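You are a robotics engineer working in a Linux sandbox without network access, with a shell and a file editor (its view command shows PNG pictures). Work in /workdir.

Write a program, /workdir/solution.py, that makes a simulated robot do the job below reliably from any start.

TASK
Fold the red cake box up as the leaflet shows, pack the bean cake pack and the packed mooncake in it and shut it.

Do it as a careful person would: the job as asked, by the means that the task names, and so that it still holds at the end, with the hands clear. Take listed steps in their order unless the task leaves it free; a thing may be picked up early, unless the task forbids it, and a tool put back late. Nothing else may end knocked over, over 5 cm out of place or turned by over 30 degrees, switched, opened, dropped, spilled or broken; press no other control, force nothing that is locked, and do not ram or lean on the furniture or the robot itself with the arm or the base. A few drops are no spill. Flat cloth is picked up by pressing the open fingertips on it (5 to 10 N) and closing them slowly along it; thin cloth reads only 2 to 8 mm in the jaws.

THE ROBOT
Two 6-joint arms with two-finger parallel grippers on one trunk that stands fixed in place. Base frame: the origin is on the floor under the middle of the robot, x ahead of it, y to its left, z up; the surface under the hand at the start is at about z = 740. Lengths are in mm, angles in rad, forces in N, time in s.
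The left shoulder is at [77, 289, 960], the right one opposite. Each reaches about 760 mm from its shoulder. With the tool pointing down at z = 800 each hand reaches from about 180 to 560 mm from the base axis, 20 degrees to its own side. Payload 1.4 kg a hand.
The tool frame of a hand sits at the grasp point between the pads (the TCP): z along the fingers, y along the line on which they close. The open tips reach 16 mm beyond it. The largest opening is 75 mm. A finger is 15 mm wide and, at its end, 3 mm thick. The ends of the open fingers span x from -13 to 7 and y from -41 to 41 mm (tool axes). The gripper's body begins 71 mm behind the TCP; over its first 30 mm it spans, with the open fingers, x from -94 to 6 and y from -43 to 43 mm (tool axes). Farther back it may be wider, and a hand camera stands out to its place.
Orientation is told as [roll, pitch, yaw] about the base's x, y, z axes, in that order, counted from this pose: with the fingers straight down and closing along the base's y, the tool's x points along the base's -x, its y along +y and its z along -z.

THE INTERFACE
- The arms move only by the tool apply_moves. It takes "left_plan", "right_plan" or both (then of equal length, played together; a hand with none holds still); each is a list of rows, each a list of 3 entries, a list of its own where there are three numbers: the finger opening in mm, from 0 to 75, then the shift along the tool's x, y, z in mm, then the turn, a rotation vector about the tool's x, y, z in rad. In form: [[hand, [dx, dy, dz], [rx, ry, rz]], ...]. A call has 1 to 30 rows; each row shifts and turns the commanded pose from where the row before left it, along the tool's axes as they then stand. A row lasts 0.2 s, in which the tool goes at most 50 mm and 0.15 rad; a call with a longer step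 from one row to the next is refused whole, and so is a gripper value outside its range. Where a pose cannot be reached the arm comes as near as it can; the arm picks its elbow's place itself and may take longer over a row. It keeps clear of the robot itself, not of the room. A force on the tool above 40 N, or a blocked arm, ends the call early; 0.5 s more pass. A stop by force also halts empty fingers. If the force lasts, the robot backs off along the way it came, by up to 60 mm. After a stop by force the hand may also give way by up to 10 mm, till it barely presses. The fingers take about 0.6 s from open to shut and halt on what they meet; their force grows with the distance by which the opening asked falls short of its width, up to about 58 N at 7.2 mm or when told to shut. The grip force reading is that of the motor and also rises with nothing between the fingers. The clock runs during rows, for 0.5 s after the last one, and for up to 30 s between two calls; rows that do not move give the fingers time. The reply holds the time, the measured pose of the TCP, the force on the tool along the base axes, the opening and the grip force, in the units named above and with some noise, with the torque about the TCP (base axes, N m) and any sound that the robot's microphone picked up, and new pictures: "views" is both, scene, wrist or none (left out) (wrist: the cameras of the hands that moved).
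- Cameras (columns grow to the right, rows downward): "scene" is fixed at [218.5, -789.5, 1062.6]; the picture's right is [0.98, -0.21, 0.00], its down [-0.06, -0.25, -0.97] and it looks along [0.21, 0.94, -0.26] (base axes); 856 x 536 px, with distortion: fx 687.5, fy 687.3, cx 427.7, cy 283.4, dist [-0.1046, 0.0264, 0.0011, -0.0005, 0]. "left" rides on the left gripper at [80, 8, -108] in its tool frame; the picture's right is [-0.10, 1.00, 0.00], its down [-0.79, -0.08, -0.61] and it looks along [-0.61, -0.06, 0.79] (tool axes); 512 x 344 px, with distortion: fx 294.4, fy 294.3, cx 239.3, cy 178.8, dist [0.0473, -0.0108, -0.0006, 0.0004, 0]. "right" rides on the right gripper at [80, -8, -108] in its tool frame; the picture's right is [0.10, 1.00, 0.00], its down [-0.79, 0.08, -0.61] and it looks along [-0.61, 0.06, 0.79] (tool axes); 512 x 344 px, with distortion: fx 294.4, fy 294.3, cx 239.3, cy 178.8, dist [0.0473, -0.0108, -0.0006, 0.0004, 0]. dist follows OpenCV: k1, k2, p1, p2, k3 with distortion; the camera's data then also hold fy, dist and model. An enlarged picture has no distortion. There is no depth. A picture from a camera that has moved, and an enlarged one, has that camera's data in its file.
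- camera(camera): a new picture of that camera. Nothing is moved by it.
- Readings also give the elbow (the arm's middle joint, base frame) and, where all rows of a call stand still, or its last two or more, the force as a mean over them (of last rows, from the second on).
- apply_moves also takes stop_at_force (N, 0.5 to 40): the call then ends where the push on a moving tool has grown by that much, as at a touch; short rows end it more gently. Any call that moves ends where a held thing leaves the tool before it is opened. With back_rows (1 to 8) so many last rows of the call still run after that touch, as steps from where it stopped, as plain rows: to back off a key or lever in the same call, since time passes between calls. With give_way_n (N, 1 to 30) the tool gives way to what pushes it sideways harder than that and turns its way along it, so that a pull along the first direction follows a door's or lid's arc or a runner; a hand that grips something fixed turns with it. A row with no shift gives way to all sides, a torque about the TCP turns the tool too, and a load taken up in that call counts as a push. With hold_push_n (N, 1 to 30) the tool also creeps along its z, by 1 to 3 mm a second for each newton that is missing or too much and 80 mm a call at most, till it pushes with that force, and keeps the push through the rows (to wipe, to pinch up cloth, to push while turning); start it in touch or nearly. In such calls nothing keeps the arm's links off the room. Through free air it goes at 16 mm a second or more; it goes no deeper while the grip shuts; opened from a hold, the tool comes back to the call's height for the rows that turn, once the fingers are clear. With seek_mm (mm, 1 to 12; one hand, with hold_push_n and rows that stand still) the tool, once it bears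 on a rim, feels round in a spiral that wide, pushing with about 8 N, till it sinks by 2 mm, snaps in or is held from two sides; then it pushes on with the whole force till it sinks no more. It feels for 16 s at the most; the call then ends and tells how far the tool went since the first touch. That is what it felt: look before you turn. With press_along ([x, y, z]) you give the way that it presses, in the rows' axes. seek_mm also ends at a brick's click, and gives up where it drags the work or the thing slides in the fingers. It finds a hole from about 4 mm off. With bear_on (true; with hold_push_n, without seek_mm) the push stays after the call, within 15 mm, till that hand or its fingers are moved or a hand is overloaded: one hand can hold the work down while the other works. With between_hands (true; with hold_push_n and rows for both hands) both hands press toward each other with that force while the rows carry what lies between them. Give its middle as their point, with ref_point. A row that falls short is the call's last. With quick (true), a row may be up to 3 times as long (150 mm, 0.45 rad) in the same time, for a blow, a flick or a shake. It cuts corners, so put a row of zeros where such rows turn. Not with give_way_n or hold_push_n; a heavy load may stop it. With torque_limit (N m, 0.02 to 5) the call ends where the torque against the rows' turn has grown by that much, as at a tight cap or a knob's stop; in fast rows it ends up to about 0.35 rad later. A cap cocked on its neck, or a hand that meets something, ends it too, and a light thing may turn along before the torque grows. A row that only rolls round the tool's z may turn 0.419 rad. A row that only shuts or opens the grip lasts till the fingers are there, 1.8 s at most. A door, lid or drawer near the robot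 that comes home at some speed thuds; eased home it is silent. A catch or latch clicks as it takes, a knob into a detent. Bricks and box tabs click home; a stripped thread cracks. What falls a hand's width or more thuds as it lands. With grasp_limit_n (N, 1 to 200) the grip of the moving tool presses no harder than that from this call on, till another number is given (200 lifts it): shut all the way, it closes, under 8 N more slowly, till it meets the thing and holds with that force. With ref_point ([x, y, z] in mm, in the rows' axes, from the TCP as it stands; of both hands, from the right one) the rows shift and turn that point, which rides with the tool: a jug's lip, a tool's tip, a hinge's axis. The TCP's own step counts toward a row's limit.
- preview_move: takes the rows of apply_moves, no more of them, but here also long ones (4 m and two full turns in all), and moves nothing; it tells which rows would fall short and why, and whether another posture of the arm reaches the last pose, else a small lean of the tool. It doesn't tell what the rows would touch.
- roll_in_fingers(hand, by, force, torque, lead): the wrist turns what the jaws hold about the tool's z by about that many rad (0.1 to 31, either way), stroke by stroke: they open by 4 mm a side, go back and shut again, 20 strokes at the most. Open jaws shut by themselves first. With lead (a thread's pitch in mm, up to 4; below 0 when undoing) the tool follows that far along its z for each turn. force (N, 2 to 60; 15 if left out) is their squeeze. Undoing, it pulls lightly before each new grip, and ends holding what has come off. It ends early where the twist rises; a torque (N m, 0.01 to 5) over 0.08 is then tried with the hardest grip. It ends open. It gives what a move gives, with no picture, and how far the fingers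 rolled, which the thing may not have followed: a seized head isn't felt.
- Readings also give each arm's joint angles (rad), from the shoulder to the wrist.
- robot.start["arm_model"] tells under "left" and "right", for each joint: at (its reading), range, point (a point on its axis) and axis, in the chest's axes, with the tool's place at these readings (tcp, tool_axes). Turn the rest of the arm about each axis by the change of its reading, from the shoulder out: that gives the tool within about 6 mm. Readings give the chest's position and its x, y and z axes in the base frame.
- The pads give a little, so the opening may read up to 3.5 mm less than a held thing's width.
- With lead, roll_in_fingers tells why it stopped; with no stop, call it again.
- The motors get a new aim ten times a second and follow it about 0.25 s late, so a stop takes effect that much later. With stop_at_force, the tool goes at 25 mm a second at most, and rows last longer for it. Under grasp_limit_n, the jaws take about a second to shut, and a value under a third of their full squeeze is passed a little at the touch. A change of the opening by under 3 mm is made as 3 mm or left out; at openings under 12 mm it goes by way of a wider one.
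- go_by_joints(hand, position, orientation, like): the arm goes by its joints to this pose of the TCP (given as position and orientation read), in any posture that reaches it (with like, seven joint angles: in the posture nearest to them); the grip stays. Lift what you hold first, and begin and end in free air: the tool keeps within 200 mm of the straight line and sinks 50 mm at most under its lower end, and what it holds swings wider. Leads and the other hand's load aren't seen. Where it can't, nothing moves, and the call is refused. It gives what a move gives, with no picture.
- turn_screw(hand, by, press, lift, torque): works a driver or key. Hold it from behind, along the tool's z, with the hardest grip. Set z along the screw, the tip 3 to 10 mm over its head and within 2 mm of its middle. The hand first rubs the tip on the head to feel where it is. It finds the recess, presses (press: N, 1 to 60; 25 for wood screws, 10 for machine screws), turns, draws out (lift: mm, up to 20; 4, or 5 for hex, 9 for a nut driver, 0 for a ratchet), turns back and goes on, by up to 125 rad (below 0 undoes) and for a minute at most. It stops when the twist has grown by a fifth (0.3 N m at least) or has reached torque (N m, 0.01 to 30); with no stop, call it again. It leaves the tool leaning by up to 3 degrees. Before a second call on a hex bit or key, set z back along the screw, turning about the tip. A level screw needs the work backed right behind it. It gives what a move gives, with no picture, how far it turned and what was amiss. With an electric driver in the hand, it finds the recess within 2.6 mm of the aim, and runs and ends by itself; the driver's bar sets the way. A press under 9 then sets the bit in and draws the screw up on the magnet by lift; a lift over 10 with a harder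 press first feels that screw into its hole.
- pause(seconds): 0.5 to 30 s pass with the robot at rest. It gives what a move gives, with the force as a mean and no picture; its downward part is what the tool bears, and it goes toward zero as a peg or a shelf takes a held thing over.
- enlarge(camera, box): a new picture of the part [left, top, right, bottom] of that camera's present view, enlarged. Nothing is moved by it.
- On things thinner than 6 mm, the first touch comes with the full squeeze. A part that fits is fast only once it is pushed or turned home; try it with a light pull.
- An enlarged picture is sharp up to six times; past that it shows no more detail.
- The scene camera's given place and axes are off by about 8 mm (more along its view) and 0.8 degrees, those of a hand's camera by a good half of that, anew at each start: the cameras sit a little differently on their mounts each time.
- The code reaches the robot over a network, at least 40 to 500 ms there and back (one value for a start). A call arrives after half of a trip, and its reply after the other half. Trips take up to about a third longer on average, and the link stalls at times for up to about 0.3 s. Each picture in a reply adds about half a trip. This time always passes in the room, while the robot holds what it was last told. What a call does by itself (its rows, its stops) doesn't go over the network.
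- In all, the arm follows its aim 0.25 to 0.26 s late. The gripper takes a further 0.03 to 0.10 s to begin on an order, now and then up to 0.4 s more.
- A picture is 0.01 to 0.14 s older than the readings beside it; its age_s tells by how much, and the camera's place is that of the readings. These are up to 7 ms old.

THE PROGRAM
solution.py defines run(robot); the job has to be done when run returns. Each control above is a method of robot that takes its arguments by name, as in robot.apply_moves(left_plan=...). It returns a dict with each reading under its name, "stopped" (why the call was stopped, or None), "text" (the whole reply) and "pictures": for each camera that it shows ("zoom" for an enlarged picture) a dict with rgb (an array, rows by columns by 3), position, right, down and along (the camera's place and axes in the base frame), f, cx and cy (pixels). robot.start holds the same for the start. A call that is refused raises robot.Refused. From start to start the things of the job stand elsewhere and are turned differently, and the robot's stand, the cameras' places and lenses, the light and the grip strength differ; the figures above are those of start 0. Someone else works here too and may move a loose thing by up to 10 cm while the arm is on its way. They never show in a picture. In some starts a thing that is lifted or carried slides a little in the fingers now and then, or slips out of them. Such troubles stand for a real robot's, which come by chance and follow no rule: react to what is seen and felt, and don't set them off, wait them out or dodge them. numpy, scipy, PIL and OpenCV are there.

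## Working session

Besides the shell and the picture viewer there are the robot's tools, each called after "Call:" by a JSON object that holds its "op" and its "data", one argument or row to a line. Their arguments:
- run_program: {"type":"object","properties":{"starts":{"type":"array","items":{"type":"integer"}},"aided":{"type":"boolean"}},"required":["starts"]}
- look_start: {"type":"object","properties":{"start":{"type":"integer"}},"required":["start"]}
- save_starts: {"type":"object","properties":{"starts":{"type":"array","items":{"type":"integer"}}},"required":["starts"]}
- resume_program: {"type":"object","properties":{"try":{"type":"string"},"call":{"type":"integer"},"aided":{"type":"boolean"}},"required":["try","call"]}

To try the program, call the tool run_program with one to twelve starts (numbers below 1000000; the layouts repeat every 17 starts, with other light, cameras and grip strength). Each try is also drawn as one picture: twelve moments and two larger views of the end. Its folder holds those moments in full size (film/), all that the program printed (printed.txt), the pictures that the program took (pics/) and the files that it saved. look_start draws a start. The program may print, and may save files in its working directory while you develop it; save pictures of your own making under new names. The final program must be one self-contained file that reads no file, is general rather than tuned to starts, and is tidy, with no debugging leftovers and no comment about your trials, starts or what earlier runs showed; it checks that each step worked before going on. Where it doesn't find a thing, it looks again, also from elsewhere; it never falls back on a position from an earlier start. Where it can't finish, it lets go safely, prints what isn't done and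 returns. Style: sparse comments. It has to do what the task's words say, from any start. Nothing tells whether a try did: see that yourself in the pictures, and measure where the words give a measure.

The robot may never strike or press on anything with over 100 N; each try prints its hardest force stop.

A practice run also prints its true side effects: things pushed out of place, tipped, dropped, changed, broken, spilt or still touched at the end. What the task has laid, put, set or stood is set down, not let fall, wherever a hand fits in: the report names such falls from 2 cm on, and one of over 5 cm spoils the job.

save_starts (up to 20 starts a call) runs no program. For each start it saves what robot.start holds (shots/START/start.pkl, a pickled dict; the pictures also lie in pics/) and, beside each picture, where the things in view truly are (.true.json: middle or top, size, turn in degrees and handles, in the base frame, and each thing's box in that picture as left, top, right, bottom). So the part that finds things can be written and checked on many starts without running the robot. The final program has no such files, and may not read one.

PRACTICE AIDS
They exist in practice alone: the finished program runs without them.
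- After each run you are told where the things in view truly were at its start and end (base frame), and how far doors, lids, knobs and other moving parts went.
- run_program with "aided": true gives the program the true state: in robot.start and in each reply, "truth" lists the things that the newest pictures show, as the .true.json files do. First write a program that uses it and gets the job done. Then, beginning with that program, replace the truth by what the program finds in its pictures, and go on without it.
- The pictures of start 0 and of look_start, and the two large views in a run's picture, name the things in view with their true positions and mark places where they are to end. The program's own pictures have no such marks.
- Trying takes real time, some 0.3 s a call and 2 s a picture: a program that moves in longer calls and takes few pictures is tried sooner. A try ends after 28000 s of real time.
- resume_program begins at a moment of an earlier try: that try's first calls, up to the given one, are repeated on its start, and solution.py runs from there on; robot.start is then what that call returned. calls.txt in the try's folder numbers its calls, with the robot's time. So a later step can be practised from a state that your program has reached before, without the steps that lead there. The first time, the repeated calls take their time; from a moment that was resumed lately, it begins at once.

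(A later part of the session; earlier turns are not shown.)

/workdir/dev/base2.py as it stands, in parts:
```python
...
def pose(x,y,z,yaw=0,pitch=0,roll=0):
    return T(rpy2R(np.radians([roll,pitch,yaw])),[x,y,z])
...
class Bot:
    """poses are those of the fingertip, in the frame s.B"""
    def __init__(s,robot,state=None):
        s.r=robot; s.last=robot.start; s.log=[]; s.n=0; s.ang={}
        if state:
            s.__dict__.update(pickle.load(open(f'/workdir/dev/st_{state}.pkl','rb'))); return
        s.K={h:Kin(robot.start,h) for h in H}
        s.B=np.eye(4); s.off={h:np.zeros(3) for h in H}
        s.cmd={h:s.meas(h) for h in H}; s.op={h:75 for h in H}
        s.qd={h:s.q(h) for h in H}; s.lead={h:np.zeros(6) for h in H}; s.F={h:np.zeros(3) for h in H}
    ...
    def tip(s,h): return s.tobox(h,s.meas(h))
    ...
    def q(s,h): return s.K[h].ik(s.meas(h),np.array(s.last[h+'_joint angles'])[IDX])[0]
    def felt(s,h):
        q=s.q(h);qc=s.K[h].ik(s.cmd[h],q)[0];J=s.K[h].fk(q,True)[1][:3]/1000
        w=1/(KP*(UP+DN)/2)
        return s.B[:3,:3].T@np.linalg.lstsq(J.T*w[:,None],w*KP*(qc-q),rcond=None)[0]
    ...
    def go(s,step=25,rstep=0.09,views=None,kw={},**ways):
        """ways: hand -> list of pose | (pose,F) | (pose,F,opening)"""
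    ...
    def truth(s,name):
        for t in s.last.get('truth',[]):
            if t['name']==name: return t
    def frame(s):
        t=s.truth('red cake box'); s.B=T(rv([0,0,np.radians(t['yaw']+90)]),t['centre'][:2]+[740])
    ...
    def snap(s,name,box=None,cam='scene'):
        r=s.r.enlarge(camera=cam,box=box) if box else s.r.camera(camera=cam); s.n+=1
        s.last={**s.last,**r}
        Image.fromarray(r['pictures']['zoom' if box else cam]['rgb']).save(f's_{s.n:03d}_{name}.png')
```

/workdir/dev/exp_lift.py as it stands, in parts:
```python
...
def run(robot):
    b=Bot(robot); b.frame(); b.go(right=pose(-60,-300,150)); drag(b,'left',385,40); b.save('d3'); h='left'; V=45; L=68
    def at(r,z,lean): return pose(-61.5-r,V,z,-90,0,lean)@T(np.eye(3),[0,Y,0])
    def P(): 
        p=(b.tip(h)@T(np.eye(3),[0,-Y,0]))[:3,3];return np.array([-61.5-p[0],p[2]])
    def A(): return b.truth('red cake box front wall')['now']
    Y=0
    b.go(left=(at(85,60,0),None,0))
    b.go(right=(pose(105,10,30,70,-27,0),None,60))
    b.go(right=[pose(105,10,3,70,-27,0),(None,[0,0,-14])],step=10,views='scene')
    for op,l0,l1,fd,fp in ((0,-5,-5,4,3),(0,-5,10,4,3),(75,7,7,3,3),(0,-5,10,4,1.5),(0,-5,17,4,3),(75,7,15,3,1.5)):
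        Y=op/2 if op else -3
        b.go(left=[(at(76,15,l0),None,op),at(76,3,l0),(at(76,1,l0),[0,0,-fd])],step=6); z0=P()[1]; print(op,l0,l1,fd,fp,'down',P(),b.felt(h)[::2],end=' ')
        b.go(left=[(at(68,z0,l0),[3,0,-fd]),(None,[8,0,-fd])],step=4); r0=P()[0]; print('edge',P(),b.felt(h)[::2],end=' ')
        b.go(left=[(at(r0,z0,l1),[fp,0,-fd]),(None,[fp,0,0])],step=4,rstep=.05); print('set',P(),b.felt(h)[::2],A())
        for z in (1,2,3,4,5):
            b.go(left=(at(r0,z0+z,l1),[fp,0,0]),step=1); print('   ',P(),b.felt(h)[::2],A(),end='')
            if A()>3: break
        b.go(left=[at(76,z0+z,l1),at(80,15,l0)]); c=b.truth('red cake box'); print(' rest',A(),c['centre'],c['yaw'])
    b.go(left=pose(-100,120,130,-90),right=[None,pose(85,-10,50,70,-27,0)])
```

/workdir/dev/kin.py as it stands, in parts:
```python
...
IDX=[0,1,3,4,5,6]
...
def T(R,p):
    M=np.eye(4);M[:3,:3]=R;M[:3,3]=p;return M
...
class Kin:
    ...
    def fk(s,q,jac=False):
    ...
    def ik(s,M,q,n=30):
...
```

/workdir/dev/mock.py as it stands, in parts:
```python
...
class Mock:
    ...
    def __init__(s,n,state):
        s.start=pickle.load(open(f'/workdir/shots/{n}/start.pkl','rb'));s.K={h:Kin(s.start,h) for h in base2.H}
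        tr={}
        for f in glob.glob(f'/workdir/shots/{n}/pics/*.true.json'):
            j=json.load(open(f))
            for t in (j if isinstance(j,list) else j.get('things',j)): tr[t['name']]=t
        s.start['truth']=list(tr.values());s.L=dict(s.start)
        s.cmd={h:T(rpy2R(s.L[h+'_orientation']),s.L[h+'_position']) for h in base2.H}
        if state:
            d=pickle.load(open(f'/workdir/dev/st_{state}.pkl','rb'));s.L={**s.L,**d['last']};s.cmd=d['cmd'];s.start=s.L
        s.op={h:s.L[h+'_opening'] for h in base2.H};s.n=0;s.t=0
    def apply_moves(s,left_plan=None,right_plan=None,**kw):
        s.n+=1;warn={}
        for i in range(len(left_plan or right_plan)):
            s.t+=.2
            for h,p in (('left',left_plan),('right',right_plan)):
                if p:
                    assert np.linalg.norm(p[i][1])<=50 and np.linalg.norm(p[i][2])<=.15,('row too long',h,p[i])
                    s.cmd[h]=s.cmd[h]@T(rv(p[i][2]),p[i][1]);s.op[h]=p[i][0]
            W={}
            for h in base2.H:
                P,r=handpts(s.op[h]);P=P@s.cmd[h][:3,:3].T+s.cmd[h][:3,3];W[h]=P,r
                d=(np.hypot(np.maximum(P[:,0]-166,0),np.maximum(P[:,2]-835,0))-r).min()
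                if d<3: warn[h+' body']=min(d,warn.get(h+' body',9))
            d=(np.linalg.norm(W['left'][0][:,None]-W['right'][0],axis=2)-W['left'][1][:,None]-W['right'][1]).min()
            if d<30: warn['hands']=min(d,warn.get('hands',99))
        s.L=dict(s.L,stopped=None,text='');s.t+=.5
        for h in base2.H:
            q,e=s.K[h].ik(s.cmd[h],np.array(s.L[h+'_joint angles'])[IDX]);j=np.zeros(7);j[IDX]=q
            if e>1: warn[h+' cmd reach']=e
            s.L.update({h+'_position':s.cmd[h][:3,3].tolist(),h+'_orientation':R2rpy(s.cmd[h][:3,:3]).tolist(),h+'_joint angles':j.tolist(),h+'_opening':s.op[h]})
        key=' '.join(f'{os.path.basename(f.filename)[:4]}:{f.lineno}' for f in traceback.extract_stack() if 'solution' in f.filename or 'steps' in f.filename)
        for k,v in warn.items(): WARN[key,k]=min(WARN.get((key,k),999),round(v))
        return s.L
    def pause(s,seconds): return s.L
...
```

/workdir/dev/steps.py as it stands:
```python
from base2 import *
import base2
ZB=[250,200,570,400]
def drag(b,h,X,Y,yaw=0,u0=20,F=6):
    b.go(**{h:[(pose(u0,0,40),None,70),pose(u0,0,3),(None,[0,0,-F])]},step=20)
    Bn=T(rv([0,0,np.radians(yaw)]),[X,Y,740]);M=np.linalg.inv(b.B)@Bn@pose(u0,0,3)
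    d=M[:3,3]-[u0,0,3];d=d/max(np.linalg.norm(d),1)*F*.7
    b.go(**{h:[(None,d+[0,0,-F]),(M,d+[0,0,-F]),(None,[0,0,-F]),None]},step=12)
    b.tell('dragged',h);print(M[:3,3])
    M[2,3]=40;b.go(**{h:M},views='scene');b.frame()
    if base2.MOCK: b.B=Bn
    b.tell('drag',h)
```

```bash
cd /workdir; cat > /tmp/fc.py <<'E'
import sys; sys.path.insert(0,'/workdir/dev')
from base2 import *
from scipy.optimize import least_squares
K,D=pickle.load(open('runs/020_start3/coll.pkl','rb'))
k=K['left'];M,J,P=k.fk(k.q0,True);print(M[:3,3]);print(P);print(J[3:].T)
def parts(h,q,x):
    M,J,P=K[h].fk(q,True);A=J[3:].T
    tp=lambda L:np.array(L,float)@M[:3,:3].T+M[:3,3]
    seg=lambda a,b,n=6:a+np.linspace(0,1,n)[:,None]*(b-a)
    w=tp([[-44,0,-170]])[0]
    o=dict(cam=tp([[80,0,-108]]),stick=tp([[55,0,-98],[30,0,-92]]),
      body=tp([[xx,y,z] for xx in(x[8],-44,-88-x[8]) for y in(-x[9],0,x[9]) for z in(-77,-96)]),
      fing=tp([[0,0,14],[0,0,-25],[-40,0,-25]]),j6=seg(tp([[-44,0,-110]])[0],w,4),
      j5=seg(w,w+A[4]*np.sign(A[4]@(w-P[0]))*x[10],4),j4=seg(w,P[3],4),fore=seg(P[3],P[2],12))
    return o
N=['cam','stick','body','fing','j6','j5','j4','fore']
def dist(d,x,name=False):
    qr,Q,i,sh=d
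    if i==0 or Q[i] is None: return None
    t=np.clip(1-sh/10,0,1);q=Q[i-1]+t*(Q[i]-Q[i-1])
    a=parts('left',q,x);b=parts('right',qr,x)
    return min((np.linalg.norm(a[m][:,None]-b[n],axis=2).min()-x[i]-x[j],m,n) for i,m in enumerate(N) for j,n in enumerate(N))
x0=np.array([25,10,7,5,32,32,32,35,0,37,60.])
D=[d for d in D if dist(d,x0)]
def rep(x):
    R={}
    for d in D:
        v,m,n=dist(d,x);R.setdefault(tuple(sorted((m,n))),[]).append(round(v))
    for k,v in R.items(): print(k,sorted(v))
rep(x0)
r=least_squares(lambda x:np.r_[[dist(d,x)[0] for d in D],(x-x0)*.05],x0+np.r_[[12]*8,0,0,0],loss='soft_l1',f_scale=4,diff_step=.01,max_nfev=15);print(r.x);rep(r.x)
E
python3 /tmp/fc.py
```

```text
[281.3 438.2 951. ]
[[  60.2  300.1  919.2]
 [  77.9  309.3  960.1]
 [ 104.6  323.3 1222.4]
 [ 326.6  439.1 1191.1]
 [ 361.2  457.2 1116.8]
 [ 326.   438.8 1081.8]]
[[ 0.   0.  -1. ]
 [-0.5  0.9  0. ]
 [-0.5  0.9  0. ]
 [-0.5  0.9  0. ]
 [ 0.9  0.5 -0. ]
 [ 0.   0.   1. ]]
('fore', 'j5') [2, 9, 13, 16, 18, 23, 30, 35]
('cam', 'cam') [-13, -11, -10, 6, 7, 7, 11, 14]
('body', 'body') [-7, -6, -5, -4, -2, -2, -2, -2, 0, 0, 3, 4, 4, 5, 5, 5, 5, 5, 9, 9, 10, 10, 10, 11, 11, 13, 16, 19, 19]
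('body', 'cam') [-19, -19, -18, -16, -15, -14, -13, -13, -12, -5, -4, 2, 3, 8, 10, 10]
('body', 'j4') [11]
('body', 'fing') [5, 17]
('body', 'j5') [-6, -4, -2, -1, 1, 5, 6, 11, 13, 15, 16, 17, 24, 25]
('j5', 'j5') [2, 3, 5, 6, 8, 9, 10, 11, 12, 13, 14, 14, 15, 16, 20, 22, 26, 26]
('cam', 'j6') [-34, -23, -22, -20, -19, -18, -14]
('cam', 'stick') [-22, -10, 2]
('fore', 'fore') [-2, 2]
('body', 'j6') [-17, -13, -12, -10, -6, -5, -5, -2, 2, 2, 16, 27]
('j4', 'j5') [16, 24]
('cam', 'fing') [3]
('fing', 'fing') [-3, 2]
('j5', 'j6') [4]
[ -6.6  12.1 -14.9   2.8  30.4  35.4  44.5  36.3  30.3  60.   68.4]
('j4', 'j5') [-19, -10, -10, -8, -8, -7, -7, -5, -3, -2, -2, -2, -1, -1, 0, 0, 0, 1, 1, 1, 1, 2, 2, 3, 3, 4, 4, 5, 6, 6, 8, 9, 9, 12, 13]
('j5', 'j5') [-13, -12, -9, -8, -7, -7, -6, -6, -5, -5, -5, -4, -4, -3, -3, -3, -3, -3, -3, -3, -2, -2, -1, -1, -1, 0, 0, 0, 0, 0, 0, 1, 2, 2, 2, 2, 3, 4, 4, 4, 4, 5, 5, 6, 6, 6, 9, 9, 10, 11, 13]
('body', 'j4') [-16, -7, -6, 3, 3, 21]
('body', 'j5') [-14, -11, -11, -8, -6, -5, -1, 1, 2, 2, 2, 3, 3, 8, 9, 13, 14]
('j6', 'stick') [0]
('fore', 'j4') [-13, -8, 6]
('j4', 'stick') [-6]
('body', 'j6') [-4, -1, 2]
('fore', 'j5') [-11, -5, -2, 3, 4, 13, 25]
('stick', 'stick') [1]
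('j5', 'j6') [7]
```

```bash
cd /workdir; python3 - <<'E'
s=open('/workdir/dev/mock.py').read()
a=s.index("            d=(np.linalg.norm(W['left']");b_=s.index("        s.L=dict(s.L,stopped")
s=s[:a]+"""            for h in base2.H: s.q[h]=s.K[h].ik(s.cmd[h],s.q[h],6)[0]
            a,b=[parts(s.K[h],s.q[h],s.op[h]) for h in base2.H]
            d,m,n=min((np.linalg.norm(a[m][0][:,None]-b[n][0],axis=2).min()-a[m][1]-b[n][1],m,n) for m in a for n in b)
            if d<5: warn[m+'-'+n]=min(d,warn.get(m+'-'+n,99))
"""+s[b_:]
s=s.replace("WARN={}","""def parts(K,q,op):
    M,J,P=K.fk(q,True);A=J[3:].T
    tp=lambda L:np.array(L,float)@M[:3,:3].T+M[:3,3]
    seg=lambda a,b,n=6:a+np.linspace(0,1,n)[:,None]*(b-a)
    w=tp([[-44,0,-166]])[0]
    return dict(cam=(tp([[80,0,-108]]),25),stick=(tp([[55,0,-98],[30,0,-92]]),12),body=(tp([[x,y,z] for x in(0,-44,-88) for y in(-37,0,37) for z in(-77,-96)]),15),
      fing=(tp([[x,y*op/2,z] for x,z in((0,14),(0,-25),(-40,-25)) for y in(-1,1)]),10),j6=(seg(tp([[-44,0,-110]])[0],w,4),36),
      j5=(seg(w,w+A[4]*np.sign(A[4]@(w-P[0]))*60,4),45),j4=(seg(w,P[3],4),42),fore=(seg(P[3],P[2],12),46))
WARN={}""")
s=s.replace("s.n=0;s.t=0","s.n=0;s.t=0;s.q={h:np.array(s.L[h+'_joint angles'])[IDX] for h in base2.H}")
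open('/workdir/dev/mock.py','w').write(s)
E
cp dev/exp_lift.py solution.py; sed -i "s/b=Bot(robot); b.frame(); b.go(right=pose(-60,-300,150)); drag(b,'left',385,40); b.save('d3');/b=Bot(robot,'d3');/" solution.py; python3 dev/mock.py 3 d3
```

```text
!! solu:12 j5-fore -3
!! solu:15 j5-fore -9
!! solu:16 j5-fore -21
!! solu:17 j5-fore -41
!! solu:19 j5-fore -49
!! solu:21 j5-fore -31
!! solu:22 j5-fore -2
calls 58 time 93
```

```bash
cd /workdir; sed -i 's/(pose(105,10,30,70,-27,0),None,60)/(pose(0,-122,30,0,0,30),None,0)/; s/pose(105,10,3,70,-27,0),(None,\[0,0,-14\])/pose(0,-122,3,0,0,30),(None,[0,0,-20])/; s/pose(85,-10,50,70,-27,0)/pose(0,-122,50,0,0,30)/; s/V=45/V=25/; s/\[8,0,-fd\]/[7,0,-fd]/' solution.py; python3 dev/mock.py 3 d3
```

```text
calls 58 time 89
```

Call:
{"op": "resume_program", "data": {
  "try": "019_start3",
  "call": 4,
  "aided": true
}}

```text
start 3: the program ran to its end; ended at 101 s after 55 calls; force stops 0; side effects: none; picture: runs/021_start3/film.png
truly, at the start (base frame, mm): red cake box middle [412.0, 86.0, 741.0], turned -84.0 degrees; bean cake pack middle [474.0, -263.0, 750.0], turned -105.0 degrees; red cake box inside top [416.0, 86.0, 743.0], turned -84.0 degrees; packed mooncake middle [382.0, -238.0, 751.0], turned -31.0 degrees; red cake box right inner wall middle [432.0, -110.0, 741.0], turned to 0.0 degrees (shut 90.0, open 0.0); red cake box right wall top middle [428.0, -73.0, 741.0], turned to 0.0 degrees (shut 90.0, open 0.0); red cake box right front ear middle [330.0, -36.0, 741.0], turned to -0.0 degrees (shut 90.0, open 0.0); red cake box right outer wall middle [424.0, -36.0, 741.0], turned to 0.0 degrees (shut 90.0, open 0.0); red cake box left inner wall middle [391.0, 281.0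, 741.0], turned to 0.0 degrees (shut 90.0, open 0.0); red cake box left wall top middle [395.0, 245.0, 741.0], turned to 0.0 degrees (shut 90.0, open 0.0); red cake box right back ear middle [517.0, -17.0, 741.0], turned to 0.0 degrees (shut 90.0, open 0.0); red cake box left front ear middle [306.0, 188.0, 741.0], turned to -0.0 degrees (shut 90.0, open 0.0); red cake box front wall middle [317.0, 76.0, 741.0], turned to 0.0 degrees (shut 90.0, open 0.0); red cake box left outer wall middle [399.0, 207.0, 741.0], turned to 0.0 degrees (shut 90.0, open 0.0); red cake box back wall middle [507.0, 96.0, 741.0], turned to -0.0 degrees (shut 90.0, open 0.0); red cake box right lid wing middle [611.0, 3.0, 741.0], turned to 0.0 degrees (shut 90.0, open 0.0)
truly, at the end (base frame, mm): red cake box middle [400.0, 50.0, 742.0], turned -85.0 degrees; bean cake pack middle [474.0, -263.0, 750.0], turned -105.0 degrees; red cake box inside top [404.0, 51.0, 743.0], turned -85.0 degrees; packed mooncake middle [382.0, -238.0, 751.0], turned -31.0 degrees; red cake box right outer wall middle [411.0, -72.0, 741.0], turned to -0.0 degrees (shut 90.0, open 0.0); red cake box right wall top middle [415.0, -109.0, 742.0], turned to 0.2 degrees (shut 90.0, open 0.0); red cake box right inner wall middle [418.0, -146.0, 742.0], turned to -0.0 degrees (shut 90.0, open 0.0); red cake box right front ear middle [316.0, -71.0, 742.0], turned to 0.3 degrees (shut 90.0, open 0.0); red cake box right back ear middle [504.0, -53.0, 742.0], turned to 0.5 degrees (shut 90.0, open 0.0); red cake box left front ear middle [295.0, 153.0, 742.0], turned to 0.0 degrees (shut 90.0, open 0.0); red cake box front wall middle [305.0, 41.0, 742.0], turned to 0.0 degrees (shut 90.0, open 0.0); red cake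 box back wall middle [495.0, 59.0, 742.0], turned to -0.0 degrees (shut 90.0, open 0.0); red cake box left outer wall middle [388.0, 172.0, 742.0], turned to 0.0 degrees (shut 90.0, open 0.0); red cake box left wall top middle [385.0, 209.0, 742.0], turned to -0.0 degrees (shut 90.0, open 0.0); red cake box left inner wall middle [381.0, 246.0, 742.0], turned to -0.0 degrees (shut 90.0, open 0.0); red cake box right lid wing middle [598.0, -34.0, 742.0], turned to 0.4 degrees (shut 90.0, open 0.0)
truly, parts that move: red cake box right inner wall turns from 90 (shut) to 0 (open) degrees: 0 at the start, 0 to 0 on the way, -0 at the end; red cake box right wall top turns from 90 (shut) to 0 (open) degrees: 0 at the start, 0 to 0.2 on the way, 0.2 at the end; red cake box right front ear turns from 90 (shut) to 0 (open) degrees: -0 at the start, -0 to 0.3 on the way, 0.3 at the end; red cake box right outer wall turns from 90 (shut) to 0 (open) degrees: 0 at the start, 0 to 0.4 on the way, -0 at the end; red cake box left inner wall turns from 90 (shut) to 0 (open) degrees: 0 at the start, 0 to 0 on the way, -0 at the end; red cake box left wall top turns from 90 (shut) to 0 (open) degrees: 0 at the start, 0 to 0 on the way, -0 at the end; red cake box right back ear turns from 90 (shut) to 0 (open) degrees: 0 at the start, 0 to 0.5 on the way, 0.5 at the end; red cake box left front ear turns from 90 (shut) to 0 (open) degrees: -0 at the start, -0 to -0 on the way, 0 at the end
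0 -5 -5 4 3 down [75.8 -4. ] [-0.4 -2.8] edge [60.2 -7.1] [6.1 0.2] set [61.1 -6.4] [3.2 1.3] 0.1
    [61.  -5.7] [3.2 1.8] 0.7    [61.  -5.6] [3.3 3.3] 0.8    [60.7 -4.9] [3.3 4.2] 1.1    [60.5 -2.9] [3.3 3.8] 2.7    [60.5 -2. ] [3.3 4.1] 3.4 rest 0.8 [396.0, 49.0, 742.0] -83.0
0 -5 10 4 3 down [74.8 -4. ] [-0.3 -4.1] edge [58.3 -9.4] [5.8 1. ] set [55.2 -6.2] [2.  3.1] 1.5
    [55.2 -4.2] [1.8 3.8] 2.9    [55.  -3.7] [1.4 4.9] 3.3 rest 1.1 [399.0, 49.0, 742.0] -84.0
75 7 7 3 3 down [77.4 -2.6] [ 0.6 -3.1] edge [54.9 -5. ] [ 5.5 -0.8] set [55.2 -4. ] [3.1 0.8] 1.0
    [55.1 -3.8] [2.9 2. ] 1.0    [55.2 -2.6] [3.  2.3] 1.8    [55.2 -2.2] [3.  3.1] 1.9    [55.2 -2.1] [2.8 3.8] 1.9    [55.  -1.8] [2.7 4.3] 2.0 rest 1.1 [399.0, 50.0, 742.0] -84.0
0 -5 10 4 1.5 down [74.9 -4.2] [-0.5 -4. ] edge [57.2 -9.6] [ 5.7 -1.5] set [54.8 -5.8] [0.6 3.5] 0.2
    [55.1 -5.3] [0.2 4. ] 0.2    [55.4 -4.4] [0.  4.5] 0.2    [55.4 -2.6] [0.1 4.4] 0.2    [55.2 -1.2] [-0.   4.6] 0.2    [55.2  0.1] [-0.1  5.2] 0.2 rest 0.2 [400.0, 50.0, 742.0] -85.0
0 -5 17 4 3 down [76.  -5.1] [-0.3 -2.5] edge [56.6 -8.6] [ 5.8 -0.9] set [54.4 -6.7] [1.8 4.3] 0.2
    [54.6 -5.7] [1.6 3.8] 0.2    [54.4 -4.8] [1.2 4.7] 0.2    [54.3 -4.1] [1.  5.1] 0.2    [54.1 -3.2] [0.9 5.2] 0.2    [54.1 -2.9] [0.8 5.6] 0.2 rest 0.2 [400.0, 50.0, 742.0] -85.0
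75 7 15 3 1.5 down [78.  -3.2] [ 0.7 -2.6] edge [55.1 -6.1] [4.9 1. ] set [55.8 -6. ] [1.  3.8] 0.0
    [55.8 -5.4] [0.4 4.3] 0.0    [56.  -3.6] [0.1 5.1] 0.0    [55.6 -2.5] [0.1 4.7] 0.0    [55.1 -1.3] [-0.2  5.5] 0.0    [55.7 -0. ] [0.2 4.4] 0.0 rest 0.0 [400.0, 50.0, 742.0] -85.0
```

```bash
cd /workdir; cat > solution.py <<'E'
import sys; sys.path.insert(0,'/workdir/dev')
from steps import *
def run(robot):
    b=Bot(robot,'d3'); h='left'; V=60; L=68
    def at(r,z,lean=0): return pose(-61.5-r,V,z,-90,0,lean)@T(np.eye(3),[0,-3,0])
    def arc(a,R,lean,off=0,d=0):
        a=np.radians(a);l=np.radians(lean)
        return at(R*np.cos(a)+off*np.sin(a)-d*np.sin(l),1.5+R*np.sin(a)-off*np.cos(a)-d*np.cos(l),lean)
    def fw(tag):
        t=b.truth('red cake box front wall');c=b.truth('red cake box');print(tag,t and t['now'],c and c['tilt'],end=' | ')
    b.go(left=(at(85,60),None,0))
    b.go(right=(pose(0,-150,30,0,0,30),None,0))
    b.go(right=[pose(0,-150,3,0,0,30),(None,[0,0,-15])],left=at(80,-14,10),step=10,views='scene')
    def path(a0,a1):
        A=np.linspace(a0,a1,int(abs(a1-a0)/10)+2);o=[]
        for a in A:
            lean=np.clip((a+20)*.5,10,25)
            o.append(arc(a,L+1,lean,1.5,15) if a<90-lean else arc(a,L-15,lean,1.5))
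        return o
    b.go(left=[(at(70,-14,10),[2,0,0])]+[(p,[2,0,0]) for p in path(5,25)],step=4); fw('top25')
    b.go(left=[at(84,15,10),at(84,5,10)]); fw('rest'); print()
    for top,hold in ((50,0),(90,0),(90,15),(90,0),(130,0),(160,0),(180,0),(180,15)):
        b.go(left=path(12,top),step=10); fw(f'top{top}')
        if hold: b.last=robot.pause(seconds=hold); b.n+=1
        b.go(left=path(top,max(30,top*.55-15))+[at(84,55,10),at(84,10,10)]); fw('rest'); print()
    b.snap('a',ZB)
    b.go(left=[at(80,95,15),at(-30,95,15)])
    for lo in (60,30,5):
        b.go(left=[arc(a,58,0,-7.5) for a in np.linspace(125,lo,10)]); fw(f'rev{lo}')
        b.go(left=[arc(a,58,0,-10) for a in np.linspace(lo,125,8)]); fw('rest'); print()
    b.go(left=[at(-30,95,15),at(80,95,15),at(84,10,10)])
    for top in (120,180):
        b.go(left=path(12,top),step=10); fw(f'top{top}')
        b.go(left=path(top,30)+[at(84,55,10),at(84,10,10)]); fw('rest'); print()
    b.go(left=at(84,120),right=[None,pose(0,-150,90,0,0,30)])
E
python3 dev/mock.py 3 d3
```

```text
calls 34 time 116
```

Call:
{"op": "resume_program", "data": {
  "try": "019_start3",
  "call": 4,
  "aided": true
}}

```text
start 3: the program ran to its end; ended at 168 s after 37 calls; force stops 0; side effects: none; picture: runs/022_start3/film.png
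truly, at the start (base frame, mm): red cake box middle [412.0, 86.0, 741.0], turned -84.0 degrees; bean cake pack middle [474.0, -263.0, 750.0], turned -105.0 degrees; red cake box inside top [416.0, 86.0, 743.0], turned -84.0 degrees; packed mooncake middle [382.0, -238.0, 751.0], turned -31.0 degrees; red cake box right inner wall middle [432.0, -110.0, 741.0], turned to 0.0 degrees (shut 90.0, open 0.0); red cake box right wall top middle [428.0, -73.0, 741.0], turned to 0.0 degrees (shut 90.0, open 0.0); red cake box right front ear middle [330.0, -36.0, 741.0], turned to -0.0 degrees (shut 90.0, open 0.0); red cake box right outer wall middle [424.0, -36.0, 741.0], turned to 0.0 degrees (shut 90.0, open 0.0); red cake box left inner wall middle [391.0, 281.0, 741.0], turned to 0.0 degrees (shut 90.0, open 0.0); red cake box left wall top middle [395.0, 245.0, 741.0], turned to 0.0 degrees (shut 90.0, open 0.0); red cake box right back ear middle [517.0, -17.0, 741.0], turned to 0.0 degrees (shut 90.0, open 0.0); red cake box left front ear middle [306.0, 188.0, 741.0], turned to -0.0 degrees (shut 90.0, open 0.0); red cake box front wall middle [317.0, 76.0, 741.0], turned to 0.0 degrees (shut 90.0, open 0.0); red cake box left outer wall middle [399.0, 207.0, 741.0], turned to 0.0 degrees (shut 90.0, open 0.0); red cake box back wall middle [507.0, 96.0, 741.0], turned to -0.0 degrees (shut 90.0, open 0.0); red cake box right lid wing middle [611.0, 3.0, 741.0], turned to 0.0 degrees (shut 90.0, open 0.0)
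truly, at the end (base frame, mm): red cake box middle [398.0, 51.0, 742.0], turned -84.0 degrees; bean cake pack middle [474.0, -263.0, 750.0], turned -105.0 degrees; red cake box inside top [402.0, 51.0, 743.0], turned -84.0 degrees; packed mooncake middle [382.0, -238.0, 751.0], turned -31.0 degrees; red cake box right wall top middle [415.0, -108.0, 742.0], turned to 1.3 degrees (shut 90.0, open 0.0); red cake box right outer wall middle [411.0, -71.0, 742.0], turned to -0.0 degrees (shut 90.0, open 0.0); red cake box right inner wall middle [418.0, -145.0, 742.0], turned to -0.0 degrees (shut 90.0, open 0.0); red cake box right front ear middle [316.0, -71.0, 742.0], turned to 1.1 degrees (shut 90.0, open 0.0); red cake box right back ear middle [504.0, -51.0, 742.0], turned to 1.1 degrees (shut 90.0, open 0.0); red cake box front wall middle [304.0, 41.0, 742.0], turned to 0.7 degrees (shut 90.0, open 0.0); red cake box left front ear middle [293.0, 153.0, 742.0], turned to 0.0 degrees (shut 90.0, open 0.0); red cake box back wall middle [494.0, 61.0, 742.0], turned to -0.0 degrees (shut 90.0, open 0.0); red cake box left outer wall middle [386.0, 173.0, 742.0], turned to 0.0 degrees (shut 90.0, open 0.0); red cake box right lid wing middle [598.0, -32.0, 742.0], turned to 1.2 degrees (shut 90.0, open 0.0); red cake box left wall top middle [382.0, 210.0, 742.0], turned to 0.1 degrees (shut 90.0, open 0.0); red cake box left inner wall middle [378.0, 247.0, 742.0], turned to 0.2 degrees (shut 90.0, open 0.0)
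truly, parts that move: red cake box right inner wall turns from 90 (shut) to 0 (open) degrees: 0 at the start, 0 to 0 on the way, -0 at the end; red cake box right wall top turns from 90 (shut) to 0 (open) degrees: 0 at the start, 0 to 2.4 on the way, 1.3 at the end; red cake box right front ear turns from 90 (shut) to 0 (open) degrees: -0 at the start, -0 to 2.4 on the way, 1.1 at the end; red cake box right outer wall turns from 90 (shut) to 0 (open) degrees: 0 at the start, 0 to 3.6 on the way, -0 at the end; red cake box left inner wall turns from 90 (shut) to 0 (open) degrees: 0 at the start, -0.1 to 0.2 on the way, 0.2 at the end; red cake box left wall top turns from 90 (shut) to 0 (open) degrees: 0 at the start, -0.2 to 0.1 on the way, 0.1 at the end; red cake box right back ear turns from 90 (shut) to 0 (open) degrees: 0 at the start, 0 to 2.8 on the way, 1.1 at the end; red cake box left front ear turns from 90 (shut) to 0 (open) degrees: -0 at the start, -0 to -0 on the way, 0 at the end
top25 3.7 6 | rest 0.8 0 | 
top50 0.8 0 | rest 0.8 0 | 
top90 0.7 0 | rest 0.7 0 | 
top90 0.7 0 | rest 0.7 0 | 
top90 0.7 0 | rest 0.7 0 | 
top130 0.7 0 | rest 0.7 0 | 
top160 0.7 0 | rest 0.7 0 | 
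top180 0.7 0 | rest 0.7 0 | 
top180 0.7 0 | rest 0.7 0 | 
rev60 0.7 0 | rest 0.7 0 | 
rev30 0.7 0 | rest 0.7 0 | 
rev5 0.7 0 | rest 0.7 0 | 
top120 0.7 0 | rest 0.7 0 | 
top180 0.7 0 | rest 0.7 0 |
```

```bash
cd /workdir; python3 - <<'E'
s=open('solution.py').read()
s=s.replace("""fw('top25')
""","""fw('top25')
    for t in (1,3,10): b.last=robot.pause(seconds=t); b.n+=1; fw('wait')
    b.go(left=[(p,[2,0,0]) for p in path(25,0)],step=4); fw('down')
    b.go(left=at(80,-14,10),right=[None,pose(0,-150,20,0,0,30),pose(-10,-55,20,0,0,42),pose(-10,-55,3,0,0,42),(None,[0,0,-15])])
    b.go(left=[(at(70,-14,10),[2,0,0])]+[(p,[2,0,0]) for p in path(5,25)],step=4); fw('top25')
""")
s=s.replace("    for top,hold in ((50,0),(90,0),(90,15),(90,0),(130,0),(160,0),(180,0),(180,15)):\n","""    if b.truth('red cake box front wall')['now']<6 and not base2.MOCK: return
    for top,hold in ((50,0),(90,0),(90,15),(90,0),(130,0),(160,0),(180,0),(180,15)):
        if top==130: b.go(right=[None,pose(-10,-55,20,0,0,42),pose(35,-60,20,0,0,42),pose(35,-60,3,0,0,42),(None,[0,0,-15])])
""")
s=s.replace("right=[None,pose(0,-150,90,0,0,30)]","right=[None,pose(35,-100,90,0,0,30)]")
open('solution.py','w').write(s)
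E
python3 dev/mock.py 3 d3
```

```text
calls 38 time 132
```

Call:
{"op": "resume_program", "data": {
  "try": "019_start3",
  "call": 4,
  "aided": true
}}

```text
start 3: the program ran to its end; ended at 55 s after 11 calls; force stops 0; side effects: gift is still touched; picture: runs/023_start3/film.png
truly, at the start (base frame, mm): red cake box middle [412.0, 86.0, 741.0], turned -84.0 degrees; bean cake pack middle [474.0, -263.0, 750.0], turned -105.0 degrees; red cake box inside top [416.0, 86.0, 743.0], turned -84.0 degrees; packed mooncake middle [382.0, -238.0, 751.0], turned -31.0 degrees; red cake box right inner wall middle [432.0, -110.0, 741.0], turned to 0.0 degrees (shut 90.0, open 0.0); red cake box right wall top middle [428.0, -73.0, 741.0], turned to 0.0 degrees (shut 90.0, open 0.0); red cake box right front ear middle [330.0, -36.0, 741.0], turned to -0.0 degrees (shut 90.0, open 0.0); red cake box right outer wall middle [424.0, -36.0, 741.0], turned to 0.0 degrees (shut 90.0, open 0.0); red cake box left inner wall middle [391.0, 281.0, 741.0], turned to 0.0 degrees (shut 90.0, open 0.0); red cake box left wall top middle [395.0, 245.0, 741.0], turned to 0.0 degrees (shut 90.0, open 0.0); red cake box right back ear middle [517.0, -17.0, 741.0], turned to 0.0 degrees (shut 90.0, open 0.0); red cake box left front ear middle [306.0, 188.0, 741.0], turned to -0.0 degrees (shut 90.0, open 0.0); red cake box front wall middle [317.0, 76.0, 741.0], turned to 0.0 degrees (shut 90.0, open 0.0); red cake box left outer wall middle [399.0, 207.0, 741.0], turned to 0.0 degrees (shut 90.0, open 0.0); red cake box back wall middle [507.0, 96.0, 741.0], turned to -0.0 degrees (shut 90.0, open 0.0); red cake box right lid wing middle [611.0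, 3.0, 741.0], turned to 0.0 degrees (shut 90.0, open 0.0)
truly, at the end (base frame, mm): red cake box middle [392.0, 50.0, 741.0], turned -82.0 degrees; bean cake pack middle [474.0, -263.0, 750.0], turned -105.0 degrees; red cake box inside top [396.0, 50.0, 743.0], turned -82.0 degrees; packed mooncake middle [382.0, -238.0, 751.0], turned -31.0 degrees; red cake box right outer wall middle [409.0, -72.0, 742.0], turned to 0.0 degrees (shut 90.0, open 0.0); red cake box left front ear middle [284.0, 148.0, 742.0], turned to 0.0 degrees (shut 90.0, open 0.0); red cake box front wall middle [298.0, 37.0, 742.0], turned to 0.0 degrees (shut 90.0, open 0.0); red cake box right wall top middle [414.0, -109.0, 742.0], turned to 1.3 degrees (shut 90.0, open 0.0); red cake box right front ear middle [314.0, -74.0, 742.0], turned to 1.3 degrees (shut 90.0, open 0.0); red cake box right back ear middle [501.0, -49.0, 742.0], turned to 1.4 degrees (shut 90.0, open 0.0); red cake box back wall middle [487.0, 63.0, 741.0], turned to -0.0 degrees (shut 90.0, open 0.0); red cake box right inner wall middle [419.0, -145.0, 742.0], turned to -0.0 degrees (shut 90.0, open 0.0); red cake box left outer wall middle [375.0, 171.0, 742.0], turned to 0.0 degrees (shut 90.0, open 0.0); red cake box left wall top middle [370.0, 208.0, 742.0], turned to -0.0 degrees (shut 90.0, open 0.0); red cake box right lid wing middle [594.0, -26.0, 742.0], turned to 1.4 degrees (shut 90.0, open 0.0); red cake box left inner wall middle [365.0, 245.0, 742.0], turned to -0.0 degrees (shut 90.0, open 0.0)
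truly, parts that move: red cake box right inner wall turns from 90 (shut) to 0 (open) degrees: 0 at the start, 0 to 0 on the way, -0 at the end; red cake box right wall top turns from 90 (shut) to 0 (open) degrees: 0 at the start, 0 to 2.7 on the way, 1.3 at the end; red cake box right front ear turns from 90 (shut) to 0 (open) degrees: -0 at the start, -0 to 2.3 on the way, 1.3 at the end; red cake box right outer wall turns from 90 (shut) to 0 (open) degrees: 0 at the start, 0 to 3.6 on the way, 0 at the end; red cake box left inner wall turns from 90 (shut) to 0 (open) degrees: 0 at the start, 0 to 0 on the way, -0 at the end; red cake box left wall top turns from 90 (shut) to 0 (open) degrees: 0 at the start, 0 to 0 on the way, -0 at the end; red cake box right back ear turns from 90 (shut) to 0 (open) degrees: 0 at the start, 0 to 2.8 on the way, 1.4 at the end; red cake box left front ear turns from 90 (shut) to 0 (open) degrees: -0 at the start, -0 to -0 on the way, 0 at the end
top25 3.6 6 | wait 3.6 6 | wait 3.6 6 | wait 3.6 6 | down 0.0 0 | top25 11.3 0 | rest 0.0 0 |
```

```bash
cd /workdir
cat > solution.py <<'E'
import sys; sys.path.insert(0,'/workdir/dev')
from steps import *
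def run(robot):
    b=Bot(robot); b.frame(); h='left'; U=198; L=56; HV=77
    def at(r,z,lean): return pose(U,HV+r,z,0,0,-lean)@T(np.eye(3),[0,-Y,0])
    def P(): 
        p=(b.tip(h)@T(np.eye(3),[0,Y,0]))[:3,3];return np.array([p[1]-HV,p[2]])
    def A(): 
        t=b.truth('red cake box left lid wing'); return t['now'] if t else -99
    def FF(): return b.felt(h)[1:]*[-1,1]
    Y=0
    b.go(left=(at(66,60,0),None,0),right=(pose(190,-20,40,0,-10,40),None,0))
    b.go(right=[pose(190,-20,3,0,-10,40),(None,[0,0,-16])],step=10,views='both')
    V=[(0,-3,-3,3,6),(0,-3,8,3,6),(50,9,9,3,6),(0,-3,-3,3,3.5),(0,-3,8,3,3.5),(50,9,9,3,3.5),(0,-3,18,3,6),(50,9,25,3,6)]
    for op,l0,l1,fd,fp in V+V[:3]:
        Y=op/2 if op else -3
        b.go(left=[(at(64,15,l0),None,op),at(64,3,l0),(at(64,0,l0),[0,0,-fd])],step=6); z0=P()[1]; print(op,l0,l1,fp,'down',P(),FF(),end=' ')
        b.go(left=[(at(L-3,z0,l0),[0,-3,-fd]),(None,[0,-7,-fd])],step=4); r0,z1=P(); print('edge',P(),FF(),end=' ')
        def arc(a):
            a=np.radians(a);ft=min(a*4.5,1.5)
            return at(r0-L+L*np.cos(a),z1+L*np.sin(a),l1),[0,-fp*np.cos(a)-ft*np.sin(a),-fp*np.sin(a)+ft*np.cos(a)]
        b.go(left=[(at(r0,z1,l1),[0,-fp,-fd]),arc(0),arc(4),arc(8)],step=3,rstep=.05); print('|',P(),FF(),A(),end=' ')
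        b.go(left=[arc(12),arc(16)],step=3); print('|',P(),FF(),A(),end=' ')
        b.go(left=[at(66,z1+L*.28,l1),at(66,15,l0)]); c=b.truth('red cake box'); print('rest',A(),c['centre'][:2],c['yaw'])
    b.go(left=at(70,100,0),right=[None,pose(190,-20,60,0,-10,40)])
E
python3 dev/mock.py 11
```

```text
calls 58 time 140
```

Call:
{"op": "run_program", "data": {
  "starts": [11],
  "aided": true
}}

```text
start 11: the program ran to its end; ended at 124 s after 58 calls; force stops 0; side effects: none; picture: runs/024_start11/film.png
truly, at the start (base frame, mm): red cake box middle [298.0, -2.0, 741.0], turned -90.0 degrees; bean cake pack middle [460.0, -225.0, 750.0], turned -129.0 degrees; red cake box inside top [302.0, -2.0, 743.0], turned -90.0 degrees; packed mooncake middle [354.0, -341.0, 751.0], turned 140.0 degrees; red cake box left inner wall middle [296.0, 195.0, 741.0], turned to 0.0 degrees (shut 90.0, open 0.0); red cake box right inner wall middle [299.0, -198.0, 741.0], turned to 0.0 degrees (shut 90.0, open 0.0); red cake box right wall top middle [299.0, -161.0, 741.0], turned to 0.0 degrees (shut 90.0, open 0.0); red cake box left wall top middle [296.0, 158.0, 741.0], turned to 0.0 degrees (shut 90.0, open 0.0); red cake box right outer wall middle [298.0, -124.0, 741.0], turned to 0.0 degrees (shut 90.0, open 0.0); red cake box right back ear middle [393.0, -113.0, 741.0], turned to 0.0 degrees (shut 90.0, open 0.0); red cake box left outer wall middle [297.0, 121.0, 741.0], turned to 0.0 degrees (shut 90.0, open 0.0); red cake box right front ear middle [204.0, -115.0, 741.0], turned to -0.0 degrees (shut 90.0, open 0.0); red cake box left back ear middle [391.0, 112.0, 741.0], turned to 0.0 degrees (shut 90.0, open 0.0); red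 cake box left front ear middle [202.0, 110.0, 741.0], turned to -0.0 degrees (shut 90.0, open 0.0); red cake box right lid wing middle [488.0, -103.0, 741.0], turned to 0.0 degrees (shut 90.0, open 0.0); red cake box left lid wing middle [487.0, 102.0, 741.0], turned to 0.0 degrees (shut 90.0, open 0.0)
truly, at the end (base frame, mm): red cake box middle [298.0, -2.0, 742.0], turned -90.0 degrees; bean cake pack middle [460.0, -225.0, 750.0], turned -129.0 degrees; red cake box inside top [302.0, -2.0, 743.0], turned -90.0 degrees; packed mooncake middle [354.0, -341.0, 751.0], turned 140.0 degrees; red cake box lid middle [487.0, 0.0, 741.0], turned to 0.0 degrees (shut 90.0, open 0.0); red cake box right lid wing middle [488.0, -103.0, 742.0], turned to 0.1 degrees (shut 90.0, open 0.0); red cake box left lid wing middle [487.0, 102.0, 742.0], turned to 0.2 degrees (shut 90.0, open 0.0); red cake box back wall middle [393.0, -1.0, 742.0], turned to -0.0 degrees (shut 90.0, open 0.0); red cake box tuck flap middle [577.0, 0.0, 742.0], turned to 0.0 degrees (shut 90.0, open 0.0); red cake box right back ear middle [392.0, -114.0, 742.0], turned to 0.0 degrees (shut 90.0, open 0.0); red cake box left back ear middle [391.0, 111.0, 742.0], turned to 0.0 degrees (shut 90.0, open 0.0); red cake box right outer wall middle [298.0, -124.0, 742.0], turned to 0.0 degrees (shut 90.0, open 0.0); red cake box left outer wall middle [297.0, 121.0, 742.0], turned to 0.0 degrees (shut 90.0, open 0.0); red cake box left wall top middle [296.0, 158.0, 742.0], turned to -0.0 degrees (shut 90.0, open 0.0); red cake box right wall top middle [299.0, -162.0, 742.0], turned to -0.0 degrees (shut 90.0, open 0.0); red cake box left inner wall middle [296.0, 195.0, 742.0], turned to -0.0 degrees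 (shut 90.0, open 0.0)
truly, parts that move: red cake box left inner wall turns from 90 (shut) to 0 (open) degrees: 0 at the start, 0 to 0 on the way, -0 at the end; red cake box right inner wall turns from 90 (shut) to 0 (open) degrees: 0 at the start, 0 to 0 on the way, 0 at the end; red cake box right wall top turns from 90 (shut) to 0 (open) degrees: 0 at the start, 0 to 0 on the way, -0 at the end; red cake box left wall top turns from 90 (shut) to 0 (open) degrees: 0 at the start, 0 to 0 on the way, -0 at the end; red cake box right outer wall turns from 90 (shut) to 0 (open) degrees: 0 at the start, 0 to 0 on the way, 0 at the end; red cake box right back ear turns from 90 (shut) to 0 (open) degrees: 0 at the start, 0 to 0 on the way, 0 at the end; red cake box left outer wall turns from 90 (shut) to 0 (open) degrees: 0 at the start, 0 to 0 on the way, 0 at the end; red cake box right front ear turns from 90 (shut) to 0 (open) degrees: -0 at the start, -0 to -0 on the way, -0 at the end
0 -3 -3 6 down [65.  -0.8] [ 0.1 -3.9] edge [52.6 -0.2] [ 7.2 -2.9] | [52.7  3.9] [6.5 3.9] 2.5 | [51.8 10.7] [6.7 2.9] 8.7 rest 0.5 [298.0, -2.0] -90.0
0 -3 8 6 down [65.6 -0.8] [ 0.1 -3. ] edge [52.4 -0.4] [ 7.1 -1.2] | [52.5  7. ] [6.3 2.9] 4.5 | [51.7 10.2] [6.6 3.1] 7.5 rest 0.5 [298.0, -2.0] -90.0
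50 9 9 6 down [65.2  0.3] [ 0.2 -2.7] edge [52.1  1.1] [ 7.3 -2.4] | [52.6  6.7] [6.6 1.2] 4.2 | [52.4  8.2] [6.2 3.3] 5.5 rest 0.5 [298.0, -2.0] -90.0
0 -3 -3 3.5 down [63.6 -0.6] [-0.1 -3.7] edge [52.3 -0.1] [ 7.1 -2. ] | [53.8  3.6] [4.  4.8] 2.3 | [52.4 11.6] [4.2 4.6] 9.6 rest 0.0 [298.0, -2.0] -90.0
0 -3 8 3.5 down [62.  -0.9] [-0.1 -3.3] edge [51.8  0.4] [ 7.  -2.2] | [53.6  5.4] [3.8 4.4] 2.4 | [47.8 15.5] [3.5 3.2] 0.0 rest 0.0 [298.0, -2.0] -90.0
50 9 9 3.5 down [65.2  0.2] [ 0.2 -2.5] edge [52.1  0.9] [ 7.3 -1.3] | [53.3  7. ] [4.  2.2] 4.0 | [53.  10.2] [3.6 5.6] 7.0 rest 0.3 [298.0, -2.0] -90.0
0 -3 18 6 down [64.2 -0.8] [-0.1 -1.8] edge [51.9  0.1] [ 7.1 -1.8] | [53.1  6.4] [5.7 4.2] 2.3 | [52.5  9.7] [5.9 4.5] 4.9 rest 0.4 [298.0, -2.0] -90.0
50 9 25 6 down [65.1  0.1] [ 0.  -2.1] edge [52.   0.9] [ 7.3 -1.4] | [53.7  7.7] [5.6 3.6] 3.5 | [53.1  9.7] [6.  3.3] 5.3 rest 0.6 [298.0, -2.0] -90.0
0 -3 -3 6 down [64.2 -0.5] [-0.1 -1.2] edge [52.4  0.1] [7.  1.5] | [52.   8.1] [6.3 3.4] 7.1 | [51. 13.] [6.3 5.6] 11.9 rest 0.0 [298.0, -2.0] -90.0
0 -3 8 6 down [64.3 -0.7] [ 0.  -1.1] edge [52.  -0.1] [ 7.1 -1.6] | [52.4  6.5] [5.8 5.1] 3.2 | [51.6  9.3] [6.1 5.4] 5.6 rest 0.7 [298.0, -2.0] -90.0
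50 9 9 6 down [65.6  0.3] [ 0. -2.] edge [51.8  1.1] [6.8 0.1] | [51.8  7.2] [6.1 3.1] 4.9 | [51.4 10.8] [6. 4.] 8.2 rest 0.2 [298.0, -2.0] -90.0
```

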